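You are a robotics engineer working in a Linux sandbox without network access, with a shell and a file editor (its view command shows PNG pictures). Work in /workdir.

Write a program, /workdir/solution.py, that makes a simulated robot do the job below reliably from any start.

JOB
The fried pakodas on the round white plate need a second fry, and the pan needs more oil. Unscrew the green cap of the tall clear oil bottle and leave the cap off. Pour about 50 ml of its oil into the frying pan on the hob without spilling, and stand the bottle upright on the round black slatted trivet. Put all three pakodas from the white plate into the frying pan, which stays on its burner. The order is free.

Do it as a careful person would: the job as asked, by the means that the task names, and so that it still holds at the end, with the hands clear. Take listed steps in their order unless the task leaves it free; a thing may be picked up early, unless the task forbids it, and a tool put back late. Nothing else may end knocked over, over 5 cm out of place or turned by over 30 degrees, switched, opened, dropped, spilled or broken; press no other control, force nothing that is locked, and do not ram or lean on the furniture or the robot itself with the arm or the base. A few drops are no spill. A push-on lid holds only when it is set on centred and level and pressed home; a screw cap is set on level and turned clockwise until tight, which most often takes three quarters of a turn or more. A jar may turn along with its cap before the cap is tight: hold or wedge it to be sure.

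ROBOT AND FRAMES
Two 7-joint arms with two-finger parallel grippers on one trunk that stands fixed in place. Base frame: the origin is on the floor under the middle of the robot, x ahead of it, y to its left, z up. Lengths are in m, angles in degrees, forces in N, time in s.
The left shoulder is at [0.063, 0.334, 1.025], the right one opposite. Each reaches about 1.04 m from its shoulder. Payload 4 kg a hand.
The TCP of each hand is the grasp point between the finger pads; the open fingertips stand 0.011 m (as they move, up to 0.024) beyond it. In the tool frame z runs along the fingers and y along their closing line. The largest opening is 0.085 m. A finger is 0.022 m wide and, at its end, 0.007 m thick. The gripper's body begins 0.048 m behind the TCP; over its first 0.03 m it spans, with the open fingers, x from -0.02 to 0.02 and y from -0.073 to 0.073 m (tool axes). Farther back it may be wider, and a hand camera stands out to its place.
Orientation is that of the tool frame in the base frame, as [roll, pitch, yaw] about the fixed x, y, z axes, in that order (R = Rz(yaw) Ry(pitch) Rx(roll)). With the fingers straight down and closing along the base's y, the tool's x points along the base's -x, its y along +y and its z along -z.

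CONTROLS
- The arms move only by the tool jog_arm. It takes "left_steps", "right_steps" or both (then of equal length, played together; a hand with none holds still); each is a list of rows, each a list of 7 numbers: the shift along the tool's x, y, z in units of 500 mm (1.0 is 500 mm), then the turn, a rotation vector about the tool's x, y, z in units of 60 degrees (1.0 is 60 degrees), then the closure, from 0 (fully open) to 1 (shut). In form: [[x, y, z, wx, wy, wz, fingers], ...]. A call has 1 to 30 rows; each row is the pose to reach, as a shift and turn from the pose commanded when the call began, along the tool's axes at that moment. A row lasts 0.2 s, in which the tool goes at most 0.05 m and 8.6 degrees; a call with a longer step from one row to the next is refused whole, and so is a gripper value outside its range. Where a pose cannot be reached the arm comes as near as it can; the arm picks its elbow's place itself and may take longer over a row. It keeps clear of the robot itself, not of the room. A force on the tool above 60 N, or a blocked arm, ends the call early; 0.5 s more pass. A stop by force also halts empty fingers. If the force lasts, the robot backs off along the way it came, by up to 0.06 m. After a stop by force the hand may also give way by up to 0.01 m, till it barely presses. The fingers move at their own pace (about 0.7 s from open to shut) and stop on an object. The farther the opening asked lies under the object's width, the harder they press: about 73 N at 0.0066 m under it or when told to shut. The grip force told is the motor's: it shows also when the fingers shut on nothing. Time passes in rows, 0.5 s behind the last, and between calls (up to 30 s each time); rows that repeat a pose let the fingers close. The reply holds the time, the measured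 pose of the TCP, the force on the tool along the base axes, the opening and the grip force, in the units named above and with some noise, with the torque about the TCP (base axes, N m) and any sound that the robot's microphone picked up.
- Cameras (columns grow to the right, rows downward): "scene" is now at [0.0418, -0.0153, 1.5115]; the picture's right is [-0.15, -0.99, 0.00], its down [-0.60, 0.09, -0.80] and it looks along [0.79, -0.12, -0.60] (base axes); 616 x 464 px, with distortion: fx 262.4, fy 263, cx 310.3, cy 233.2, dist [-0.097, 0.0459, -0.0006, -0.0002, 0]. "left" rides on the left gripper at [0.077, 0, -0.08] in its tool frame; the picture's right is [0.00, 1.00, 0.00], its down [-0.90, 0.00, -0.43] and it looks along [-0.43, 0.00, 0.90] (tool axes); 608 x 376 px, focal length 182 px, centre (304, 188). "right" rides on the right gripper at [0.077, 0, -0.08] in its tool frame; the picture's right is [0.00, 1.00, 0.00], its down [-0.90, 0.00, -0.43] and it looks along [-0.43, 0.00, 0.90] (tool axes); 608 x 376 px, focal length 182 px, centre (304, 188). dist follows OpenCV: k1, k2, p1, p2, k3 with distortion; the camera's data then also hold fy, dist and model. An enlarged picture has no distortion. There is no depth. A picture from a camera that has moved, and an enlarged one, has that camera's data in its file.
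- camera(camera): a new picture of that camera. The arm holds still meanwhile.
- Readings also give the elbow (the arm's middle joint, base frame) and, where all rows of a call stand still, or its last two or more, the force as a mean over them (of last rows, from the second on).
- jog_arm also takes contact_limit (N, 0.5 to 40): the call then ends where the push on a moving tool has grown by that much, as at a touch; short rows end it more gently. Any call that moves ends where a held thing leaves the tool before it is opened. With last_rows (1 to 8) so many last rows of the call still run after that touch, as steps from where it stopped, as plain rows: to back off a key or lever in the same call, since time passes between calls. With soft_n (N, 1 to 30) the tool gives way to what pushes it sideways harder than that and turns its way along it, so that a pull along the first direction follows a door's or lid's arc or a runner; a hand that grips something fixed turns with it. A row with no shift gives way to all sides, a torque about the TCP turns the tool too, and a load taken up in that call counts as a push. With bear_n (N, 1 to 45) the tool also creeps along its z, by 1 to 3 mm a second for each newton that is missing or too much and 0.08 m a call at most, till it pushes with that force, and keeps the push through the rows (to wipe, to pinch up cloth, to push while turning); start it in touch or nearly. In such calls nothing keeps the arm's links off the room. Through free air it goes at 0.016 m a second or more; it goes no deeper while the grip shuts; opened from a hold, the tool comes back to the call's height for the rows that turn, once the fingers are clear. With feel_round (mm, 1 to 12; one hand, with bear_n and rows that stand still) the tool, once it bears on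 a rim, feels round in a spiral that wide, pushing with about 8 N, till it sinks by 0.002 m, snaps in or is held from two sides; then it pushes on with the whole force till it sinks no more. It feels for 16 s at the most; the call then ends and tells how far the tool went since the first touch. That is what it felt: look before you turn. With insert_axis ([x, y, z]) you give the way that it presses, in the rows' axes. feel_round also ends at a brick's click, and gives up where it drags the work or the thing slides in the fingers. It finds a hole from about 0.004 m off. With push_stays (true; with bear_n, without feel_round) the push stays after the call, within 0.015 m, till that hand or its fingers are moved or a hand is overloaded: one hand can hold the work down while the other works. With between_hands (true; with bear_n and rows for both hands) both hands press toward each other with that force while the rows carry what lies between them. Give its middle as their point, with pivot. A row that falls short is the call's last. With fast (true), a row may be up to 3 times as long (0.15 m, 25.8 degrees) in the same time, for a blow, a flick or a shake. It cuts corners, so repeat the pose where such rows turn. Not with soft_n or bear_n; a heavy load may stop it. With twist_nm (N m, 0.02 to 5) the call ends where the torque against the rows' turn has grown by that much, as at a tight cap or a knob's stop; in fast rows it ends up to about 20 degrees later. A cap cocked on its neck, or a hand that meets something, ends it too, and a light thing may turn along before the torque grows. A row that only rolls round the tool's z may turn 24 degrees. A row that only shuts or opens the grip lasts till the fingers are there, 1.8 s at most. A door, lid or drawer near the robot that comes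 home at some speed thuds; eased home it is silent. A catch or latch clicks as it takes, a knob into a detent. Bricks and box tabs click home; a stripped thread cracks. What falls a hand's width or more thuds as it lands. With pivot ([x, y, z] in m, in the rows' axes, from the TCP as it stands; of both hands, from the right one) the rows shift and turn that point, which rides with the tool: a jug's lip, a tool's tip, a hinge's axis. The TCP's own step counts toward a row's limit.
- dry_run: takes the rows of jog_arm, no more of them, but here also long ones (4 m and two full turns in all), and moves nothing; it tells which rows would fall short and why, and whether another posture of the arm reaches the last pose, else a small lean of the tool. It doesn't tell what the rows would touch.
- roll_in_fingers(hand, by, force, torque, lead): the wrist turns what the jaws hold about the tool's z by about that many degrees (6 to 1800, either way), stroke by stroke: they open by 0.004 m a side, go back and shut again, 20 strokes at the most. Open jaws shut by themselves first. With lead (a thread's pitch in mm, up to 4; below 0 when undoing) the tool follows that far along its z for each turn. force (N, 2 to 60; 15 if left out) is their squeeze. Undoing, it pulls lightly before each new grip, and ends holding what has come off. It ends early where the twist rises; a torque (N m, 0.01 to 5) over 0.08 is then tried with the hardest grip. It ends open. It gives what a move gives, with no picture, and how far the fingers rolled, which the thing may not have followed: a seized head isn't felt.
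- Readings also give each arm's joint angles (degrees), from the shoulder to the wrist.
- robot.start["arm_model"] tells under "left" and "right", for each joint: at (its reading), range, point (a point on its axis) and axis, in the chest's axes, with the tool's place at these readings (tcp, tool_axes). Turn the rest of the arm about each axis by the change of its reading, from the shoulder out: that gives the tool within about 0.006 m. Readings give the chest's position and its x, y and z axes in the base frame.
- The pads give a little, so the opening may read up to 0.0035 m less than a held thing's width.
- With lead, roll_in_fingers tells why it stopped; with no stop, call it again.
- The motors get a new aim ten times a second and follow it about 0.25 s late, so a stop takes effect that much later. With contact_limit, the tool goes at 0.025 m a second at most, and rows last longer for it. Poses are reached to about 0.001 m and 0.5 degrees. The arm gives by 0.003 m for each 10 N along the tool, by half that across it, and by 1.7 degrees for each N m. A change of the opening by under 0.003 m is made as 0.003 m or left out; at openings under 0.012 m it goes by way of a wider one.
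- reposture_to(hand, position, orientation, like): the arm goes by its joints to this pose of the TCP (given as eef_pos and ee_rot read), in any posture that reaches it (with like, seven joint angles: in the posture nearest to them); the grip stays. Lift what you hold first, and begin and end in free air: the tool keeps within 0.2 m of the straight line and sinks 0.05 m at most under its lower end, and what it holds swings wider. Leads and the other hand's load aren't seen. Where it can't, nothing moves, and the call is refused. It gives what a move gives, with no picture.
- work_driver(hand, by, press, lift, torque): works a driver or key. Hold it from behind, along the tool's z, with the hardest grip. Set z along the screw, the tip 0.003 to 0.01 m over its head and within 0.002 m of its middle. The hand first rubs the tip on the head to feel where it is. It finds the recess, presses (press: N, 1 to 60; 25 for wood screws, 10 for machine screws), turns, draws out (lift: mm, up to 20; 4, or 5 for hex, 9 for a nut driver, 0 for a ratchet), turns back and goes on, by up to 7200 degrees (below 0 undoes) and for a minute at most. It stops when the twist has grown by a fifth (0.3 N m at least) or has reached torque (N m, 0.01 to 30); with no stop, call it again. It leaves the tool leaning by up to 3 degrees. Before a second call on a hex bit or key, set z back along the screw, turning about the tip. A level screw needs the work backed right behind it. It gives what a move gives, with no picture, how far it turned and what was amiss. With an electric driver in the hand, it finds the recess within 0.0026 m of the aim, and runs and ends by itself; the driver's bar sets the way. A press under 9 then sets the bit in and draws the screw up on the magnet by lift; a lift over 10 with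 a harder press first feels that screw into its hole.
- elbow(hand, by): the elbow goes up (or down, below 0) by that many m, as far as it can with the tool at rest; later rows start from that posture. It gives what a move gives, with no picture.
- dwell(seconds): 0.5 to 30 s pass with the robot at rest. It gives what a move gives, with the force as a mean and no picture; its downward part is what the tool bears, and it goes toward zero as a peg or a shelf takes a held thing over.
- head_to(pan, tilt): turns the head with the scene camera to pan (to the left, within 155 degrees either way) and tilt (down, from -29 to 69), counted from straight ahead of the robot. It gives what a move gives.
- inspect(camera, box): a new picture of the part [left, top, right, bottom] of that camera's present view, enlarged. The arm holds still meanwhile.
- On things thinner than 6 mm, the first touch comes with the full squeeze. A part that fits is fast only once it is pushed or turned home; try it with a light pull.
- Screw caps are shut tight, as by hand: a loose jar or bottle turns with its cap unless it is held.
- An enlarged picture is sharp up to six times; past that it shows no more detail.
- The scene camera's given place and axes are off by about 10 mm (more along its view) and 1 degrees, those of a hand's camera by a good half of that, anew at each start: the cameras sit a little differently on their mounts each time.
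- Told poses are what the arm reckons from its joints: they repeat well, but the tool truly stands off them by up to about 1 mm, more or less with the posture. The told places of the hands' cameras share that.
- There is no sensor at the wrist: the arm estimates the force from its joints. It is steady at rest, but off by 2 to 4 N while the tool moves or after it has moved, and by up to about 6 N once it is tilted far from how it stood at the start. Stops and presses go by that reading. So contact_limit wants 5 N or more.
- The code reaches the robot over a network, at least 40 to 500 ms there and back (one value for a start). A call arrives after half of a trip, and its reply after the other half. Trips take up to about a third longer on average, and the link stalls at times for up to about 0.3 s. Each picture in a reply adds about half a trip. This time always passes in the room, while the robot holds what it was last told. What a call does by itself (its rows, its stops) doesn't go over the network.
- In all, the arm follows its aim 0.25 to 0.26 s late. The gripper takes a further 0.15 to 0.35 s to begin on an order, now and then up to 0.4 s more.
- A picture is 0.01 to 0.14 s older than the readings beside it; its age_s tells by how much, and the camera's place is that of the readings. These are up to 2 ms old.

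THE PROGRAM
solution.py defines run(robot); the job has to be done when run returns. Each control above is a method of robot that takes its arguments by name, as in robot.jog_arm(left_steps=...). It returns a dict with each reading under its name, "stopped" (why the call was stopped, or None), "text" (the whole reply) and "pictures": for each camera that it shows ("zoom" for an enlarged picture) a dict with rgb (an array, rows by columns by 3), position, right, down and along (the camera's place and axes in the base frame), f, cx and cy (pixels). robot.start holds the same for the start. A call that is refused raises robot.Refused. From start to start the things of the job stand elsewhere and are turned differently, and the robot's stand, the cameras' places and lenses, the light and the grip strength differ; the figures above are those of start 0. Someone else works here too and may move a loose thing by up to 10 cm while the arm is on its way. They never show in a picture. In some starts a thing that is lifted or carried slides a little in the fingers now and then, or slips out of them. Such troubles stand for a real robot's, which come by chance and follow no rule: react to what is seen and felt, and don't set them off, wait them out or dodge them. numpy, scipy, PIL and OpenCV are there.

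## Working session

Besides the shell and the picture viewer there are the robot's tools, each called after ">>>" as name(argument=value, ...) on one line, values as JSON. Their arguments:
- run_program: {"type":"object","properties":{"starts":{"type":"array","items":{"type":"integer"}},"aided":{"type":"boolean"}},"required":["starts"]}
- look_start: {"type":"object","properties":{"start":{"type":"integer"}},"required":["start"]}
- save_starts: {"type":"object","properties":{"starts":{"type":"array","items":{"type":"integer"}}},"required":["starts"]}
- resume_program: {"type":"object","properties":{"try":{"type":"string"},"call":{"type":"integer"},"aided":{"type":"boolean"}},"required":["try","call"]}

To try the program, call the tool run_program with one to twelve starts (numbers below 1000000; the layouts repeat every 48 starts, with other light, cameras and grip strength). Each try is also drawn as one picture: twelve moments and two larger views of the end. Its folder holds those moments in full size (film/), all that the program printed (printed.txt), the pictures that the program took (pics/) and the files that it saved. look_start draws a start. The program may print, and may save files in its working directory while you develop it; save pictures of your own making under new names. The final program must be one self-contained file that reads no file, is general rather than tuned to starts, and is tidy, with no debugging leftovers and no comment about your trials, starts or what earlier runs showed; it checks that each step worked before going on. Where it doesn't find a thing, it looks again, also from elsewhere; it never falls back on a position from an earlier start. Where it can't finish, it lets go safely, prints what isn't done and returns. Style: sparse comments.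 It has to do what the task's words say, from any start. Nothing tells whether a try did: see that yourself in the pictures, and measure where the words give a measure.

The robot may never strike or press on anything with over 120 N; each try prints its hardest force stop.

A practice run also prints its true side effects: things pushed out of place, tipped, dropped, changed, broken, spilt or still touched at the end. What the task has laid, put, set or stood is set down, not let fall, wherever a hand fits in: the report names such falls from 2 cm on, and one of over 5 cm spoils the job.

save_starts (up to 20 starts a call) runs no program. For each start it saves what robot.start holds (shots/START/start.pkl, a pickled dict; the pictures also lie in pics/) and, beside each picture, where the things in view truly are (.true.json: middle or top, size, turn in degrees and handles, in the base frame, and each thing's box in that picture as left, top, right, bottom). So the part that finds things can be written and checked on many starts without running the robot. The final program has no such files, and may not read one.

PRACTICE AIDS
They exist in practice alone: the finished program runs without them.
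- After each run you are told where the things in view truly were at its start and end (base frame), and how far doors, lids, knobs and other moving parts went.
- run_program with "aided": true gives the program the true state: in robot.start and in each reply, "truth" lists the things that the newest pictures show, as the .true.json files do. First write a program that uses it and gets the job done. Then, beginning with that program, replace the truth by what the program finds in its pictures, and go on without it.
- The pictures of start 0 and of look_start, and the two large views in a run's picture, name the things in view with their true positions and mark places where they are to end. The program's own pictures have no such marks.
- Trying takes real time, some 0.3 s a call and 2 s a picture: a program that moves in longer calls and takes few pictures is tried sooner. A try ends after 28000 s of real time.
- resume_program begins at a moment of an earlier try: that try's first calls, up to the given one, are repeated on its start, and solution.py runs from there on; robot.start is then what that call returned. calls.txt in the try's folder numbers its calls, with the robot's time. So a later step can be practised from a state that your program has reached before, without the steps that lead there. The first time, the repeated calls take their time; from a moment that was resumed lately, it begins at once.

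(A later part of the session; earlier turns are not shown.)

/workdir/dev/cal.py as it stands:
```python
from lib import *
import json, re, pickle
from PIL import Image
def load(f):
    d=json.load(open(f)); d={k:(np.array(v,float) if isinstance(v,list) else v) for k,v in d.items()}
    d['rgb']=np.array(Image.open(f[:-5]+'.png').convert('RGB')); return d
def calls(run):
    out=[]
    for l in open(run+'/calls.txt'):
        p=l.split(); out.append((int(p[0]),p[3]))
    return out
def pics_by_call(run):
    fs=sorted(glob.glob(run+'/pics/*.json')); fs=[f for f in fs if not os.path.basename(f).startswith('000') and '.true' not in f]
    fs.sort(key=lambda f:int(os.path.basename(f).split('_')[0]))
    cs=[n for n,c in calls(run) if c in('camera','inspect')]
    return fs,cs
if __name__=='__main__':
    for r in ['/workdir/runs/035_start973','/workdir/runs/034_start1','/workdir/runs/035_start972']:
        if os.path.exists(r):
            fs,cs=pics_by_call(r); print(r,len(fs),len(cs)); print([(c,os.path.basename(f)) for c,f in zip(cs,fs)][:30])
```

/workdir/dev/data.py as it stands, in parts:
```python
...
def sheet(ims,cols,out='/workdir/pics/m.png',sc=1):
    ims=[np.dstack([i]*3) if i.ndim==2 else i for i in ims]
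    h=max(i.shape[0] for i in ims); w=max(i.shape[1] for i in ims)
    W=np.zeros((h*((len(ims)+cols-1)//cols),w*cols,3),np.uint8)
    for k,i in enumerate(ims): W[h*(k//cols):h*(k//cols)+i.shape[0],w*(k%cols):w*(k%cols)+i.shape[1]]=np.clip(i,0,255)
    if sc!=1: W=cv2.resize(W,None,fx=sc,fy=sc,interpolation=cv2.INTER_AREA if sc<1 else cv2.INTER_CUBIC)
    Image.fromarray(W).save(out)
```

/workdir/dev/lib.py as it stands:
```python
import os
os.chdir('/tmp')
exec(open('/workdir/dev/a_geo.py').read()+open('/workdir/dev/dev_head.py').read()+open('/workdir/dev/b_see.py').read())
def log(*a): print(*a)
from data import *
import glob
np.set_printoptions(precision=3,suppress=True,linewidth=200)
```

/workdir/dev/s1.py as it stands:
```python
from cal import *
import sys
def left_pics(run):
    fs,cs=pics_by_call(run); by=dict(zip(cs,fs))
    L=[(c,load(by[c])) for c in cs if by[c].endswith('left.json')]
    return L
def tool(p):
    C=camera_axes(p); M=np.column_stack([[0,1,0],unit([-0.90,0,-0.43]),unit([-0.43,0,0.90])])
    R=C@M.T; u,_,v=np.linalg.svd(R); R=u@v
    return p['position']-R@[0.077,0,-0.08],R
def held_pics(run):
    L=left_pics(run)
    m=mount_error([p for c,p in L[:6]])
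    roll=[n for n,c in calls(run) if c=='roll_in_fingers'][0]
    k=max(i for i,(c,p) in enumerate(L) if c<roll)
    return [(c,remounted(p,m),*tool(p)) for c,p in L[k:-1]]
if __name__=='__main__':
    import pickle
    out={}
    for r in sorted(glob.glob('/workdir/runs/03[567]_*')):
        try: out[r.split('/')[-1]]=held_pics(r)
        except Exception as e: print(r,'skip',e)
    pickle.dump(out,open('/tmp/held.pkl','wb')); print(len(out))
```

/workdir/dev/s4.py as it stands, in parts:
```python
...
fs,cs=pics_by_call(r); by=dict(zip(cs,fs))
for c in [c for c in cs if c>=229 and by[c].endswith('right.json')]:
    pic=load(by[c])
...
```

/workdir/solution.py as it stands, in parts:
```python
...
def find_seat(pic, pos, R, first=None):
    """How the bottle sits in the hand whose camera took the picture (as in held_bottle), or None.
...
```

View /tmp/m2.png

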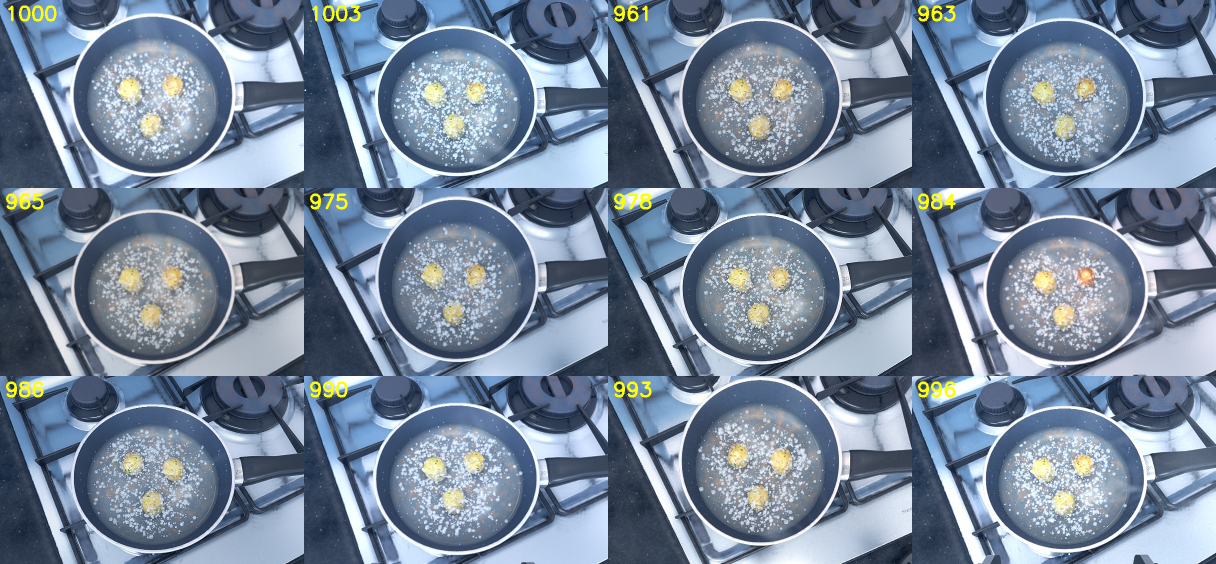

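View /workdir/runs/040_start978/film.png

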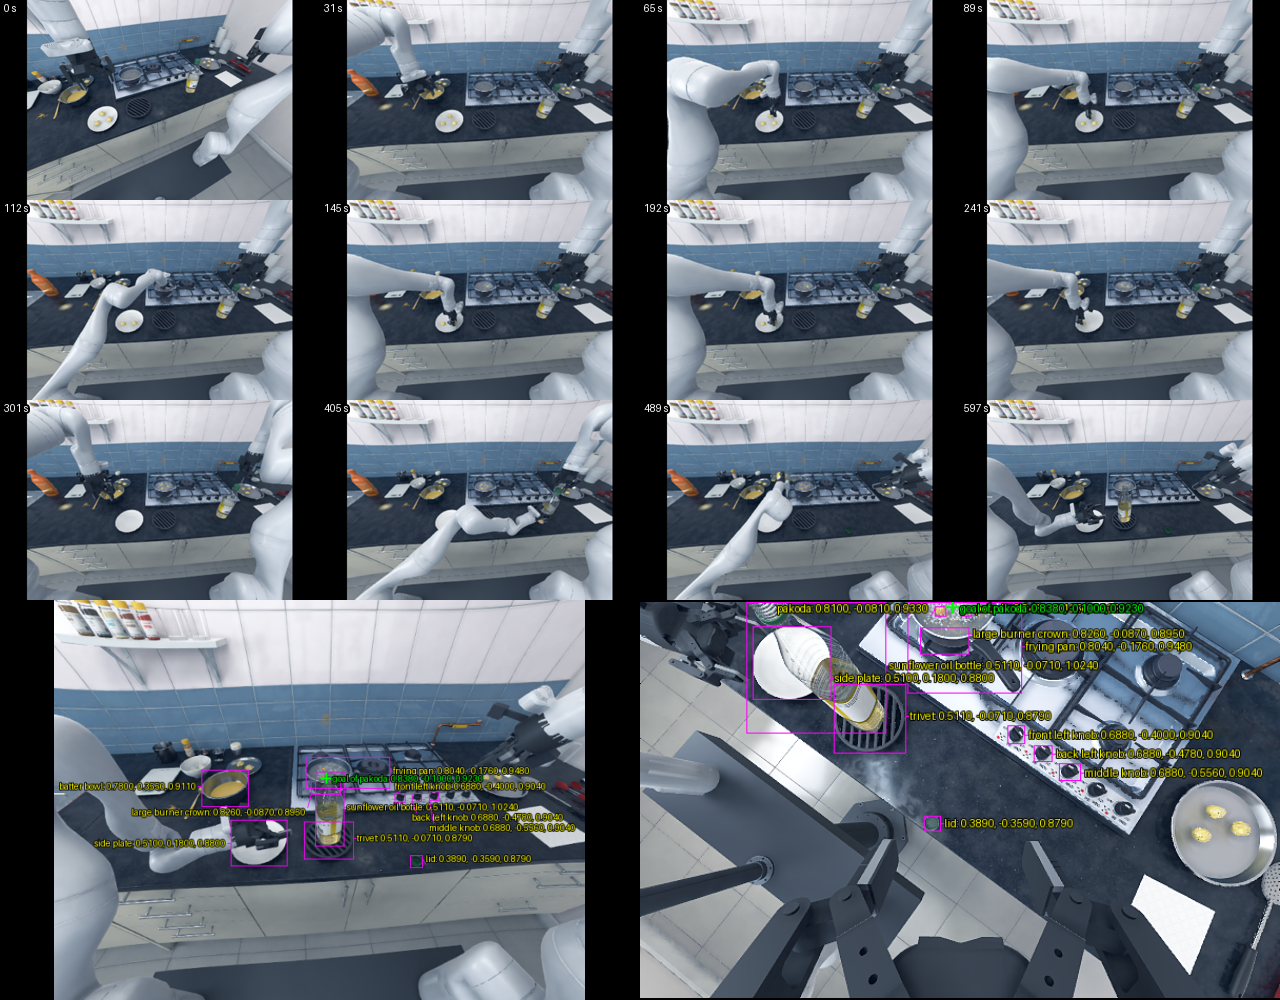

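```bash
cd /workdir/dev; cat > s6.py <<'E'
from cal import *
ims=[]
for r in sorted(glob.glob('/workdir/runs/040_*')):
    fs,cs=pics_by_call(r)
    f=[f for f in fs if f.endswith('right.json')][-1]
    p=load(f); im=cv2.resize(p['rgb'][0:260,94:514],None,fx=1.2,fy=1.2,interpolation=cv2.INTER_CUBIC); cv2.putText(im,r.split('start')[1],(10,300),0,1,(255,255,0),2); ims.append(im)
sheet(ims,3,'/tmp/m3.png')
E
timeout 60 python3 s6.py; cmp ../solution.py ../runs/040_start978/solution.py && echo same
```

```text
same
```

View /tmp/m3.png

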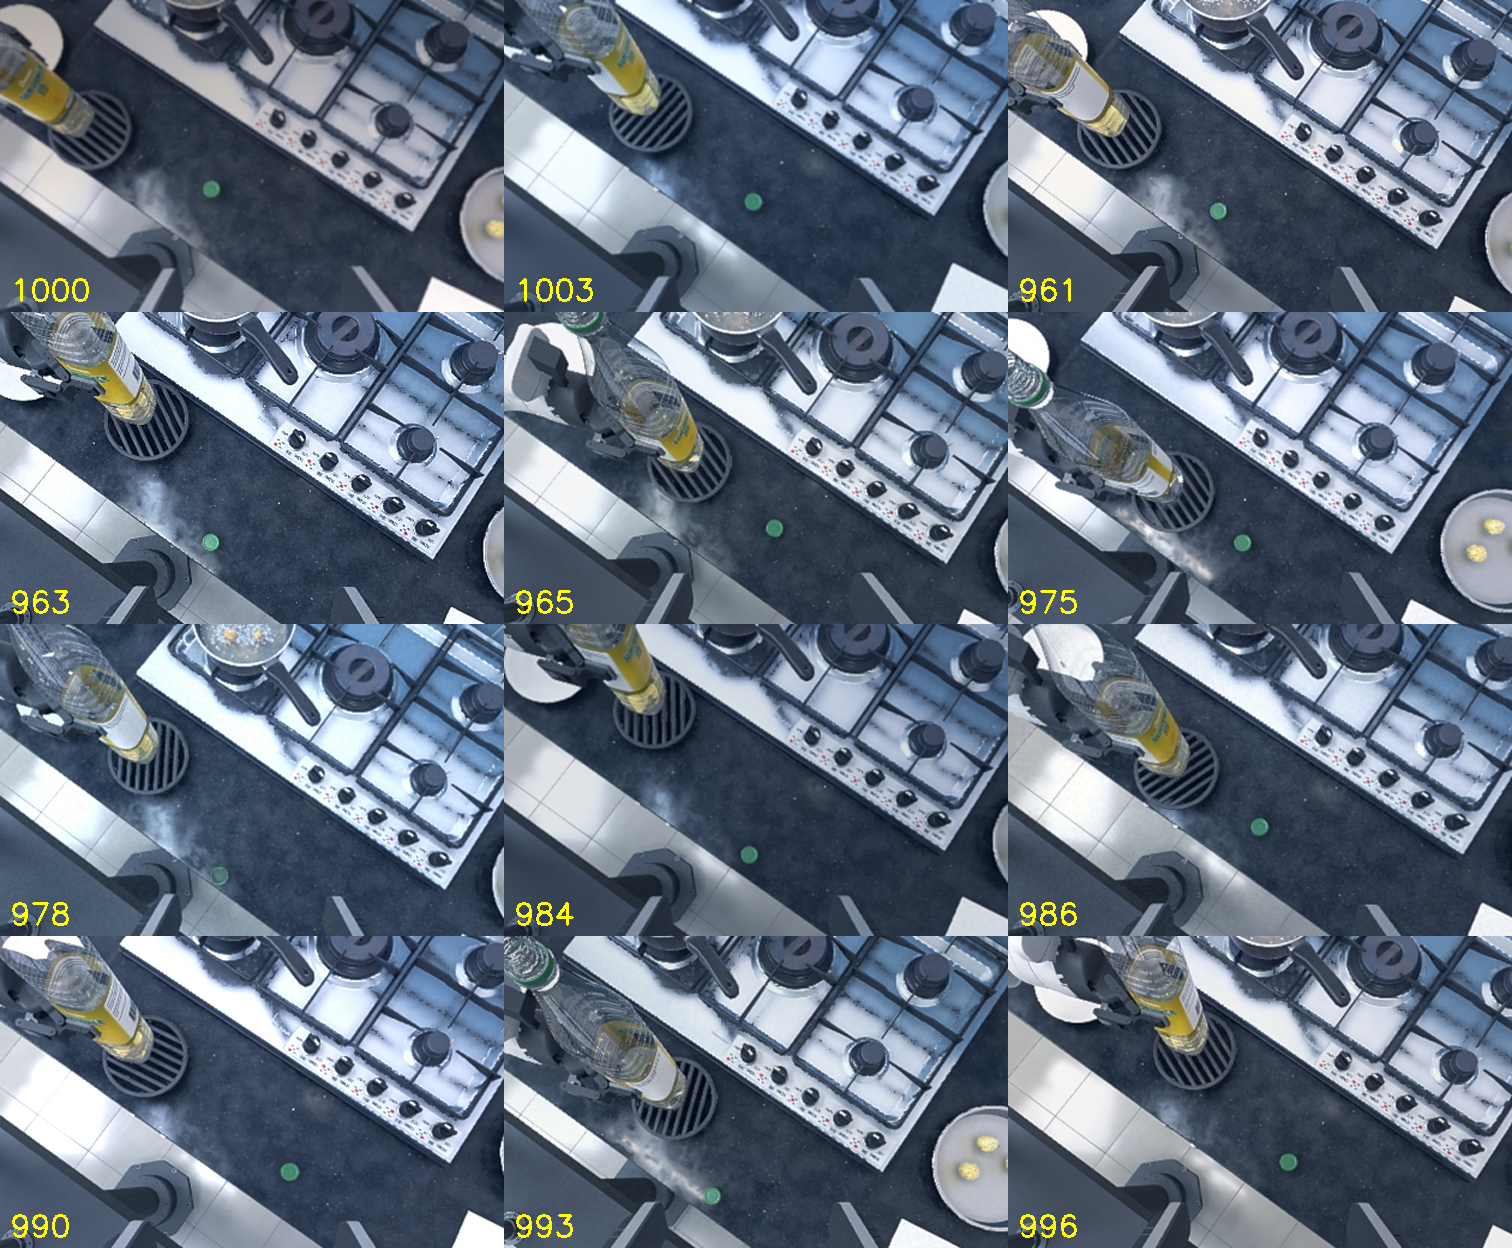

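```bash
cd /workdir/dev; cat > s7.py <<'E'
from cal import *
import s1, io, contextlib
for r in sorted(glob.glob('/workdir/runs/040_*')):
    v=s1.held_pics(r)
    with contextlib.redirect_stdout(io.StringIO()):
        first=find_seat(*v[0][1:]); out=[find_seat(p,pos,R,first) for c,p,pos,R in v[1:]]
    print(r[-9:],len(v),[None if s is None else round((s-first)[0]*1000) for s in out],flush=True)
E
timeout 150 python3 s7.py; cmp ../solution.py ../runs/040_start1003/solution.py && echo "solution.py is the tested file"
```

```text
start1000 6 [0, 0, 0, 0, 0]
start1003 6 [-24, -23, -22, -23, -23]
_start961 6 [0, -7, -7, -7, -14]
_start963 6 [0, 0, 0, 0, 0]
_start965 6 [0, 0, 0, 0, 0]
_start975 6 [0, 0, 0, -3, -3]
_start978 6 [-5, -9, -9, -16, -16]
_start984 6 [0, 0, 0, 0, 0]
_start986 6 [0, 0, 0, 0, 0]
_start990 6 [0, 0, 0, 0, 0]
_start993 6 [0, 0, 0, 0, 0]
_start996 6 [0, 0, 0, 0, 0]
solution.py is the tested file
```

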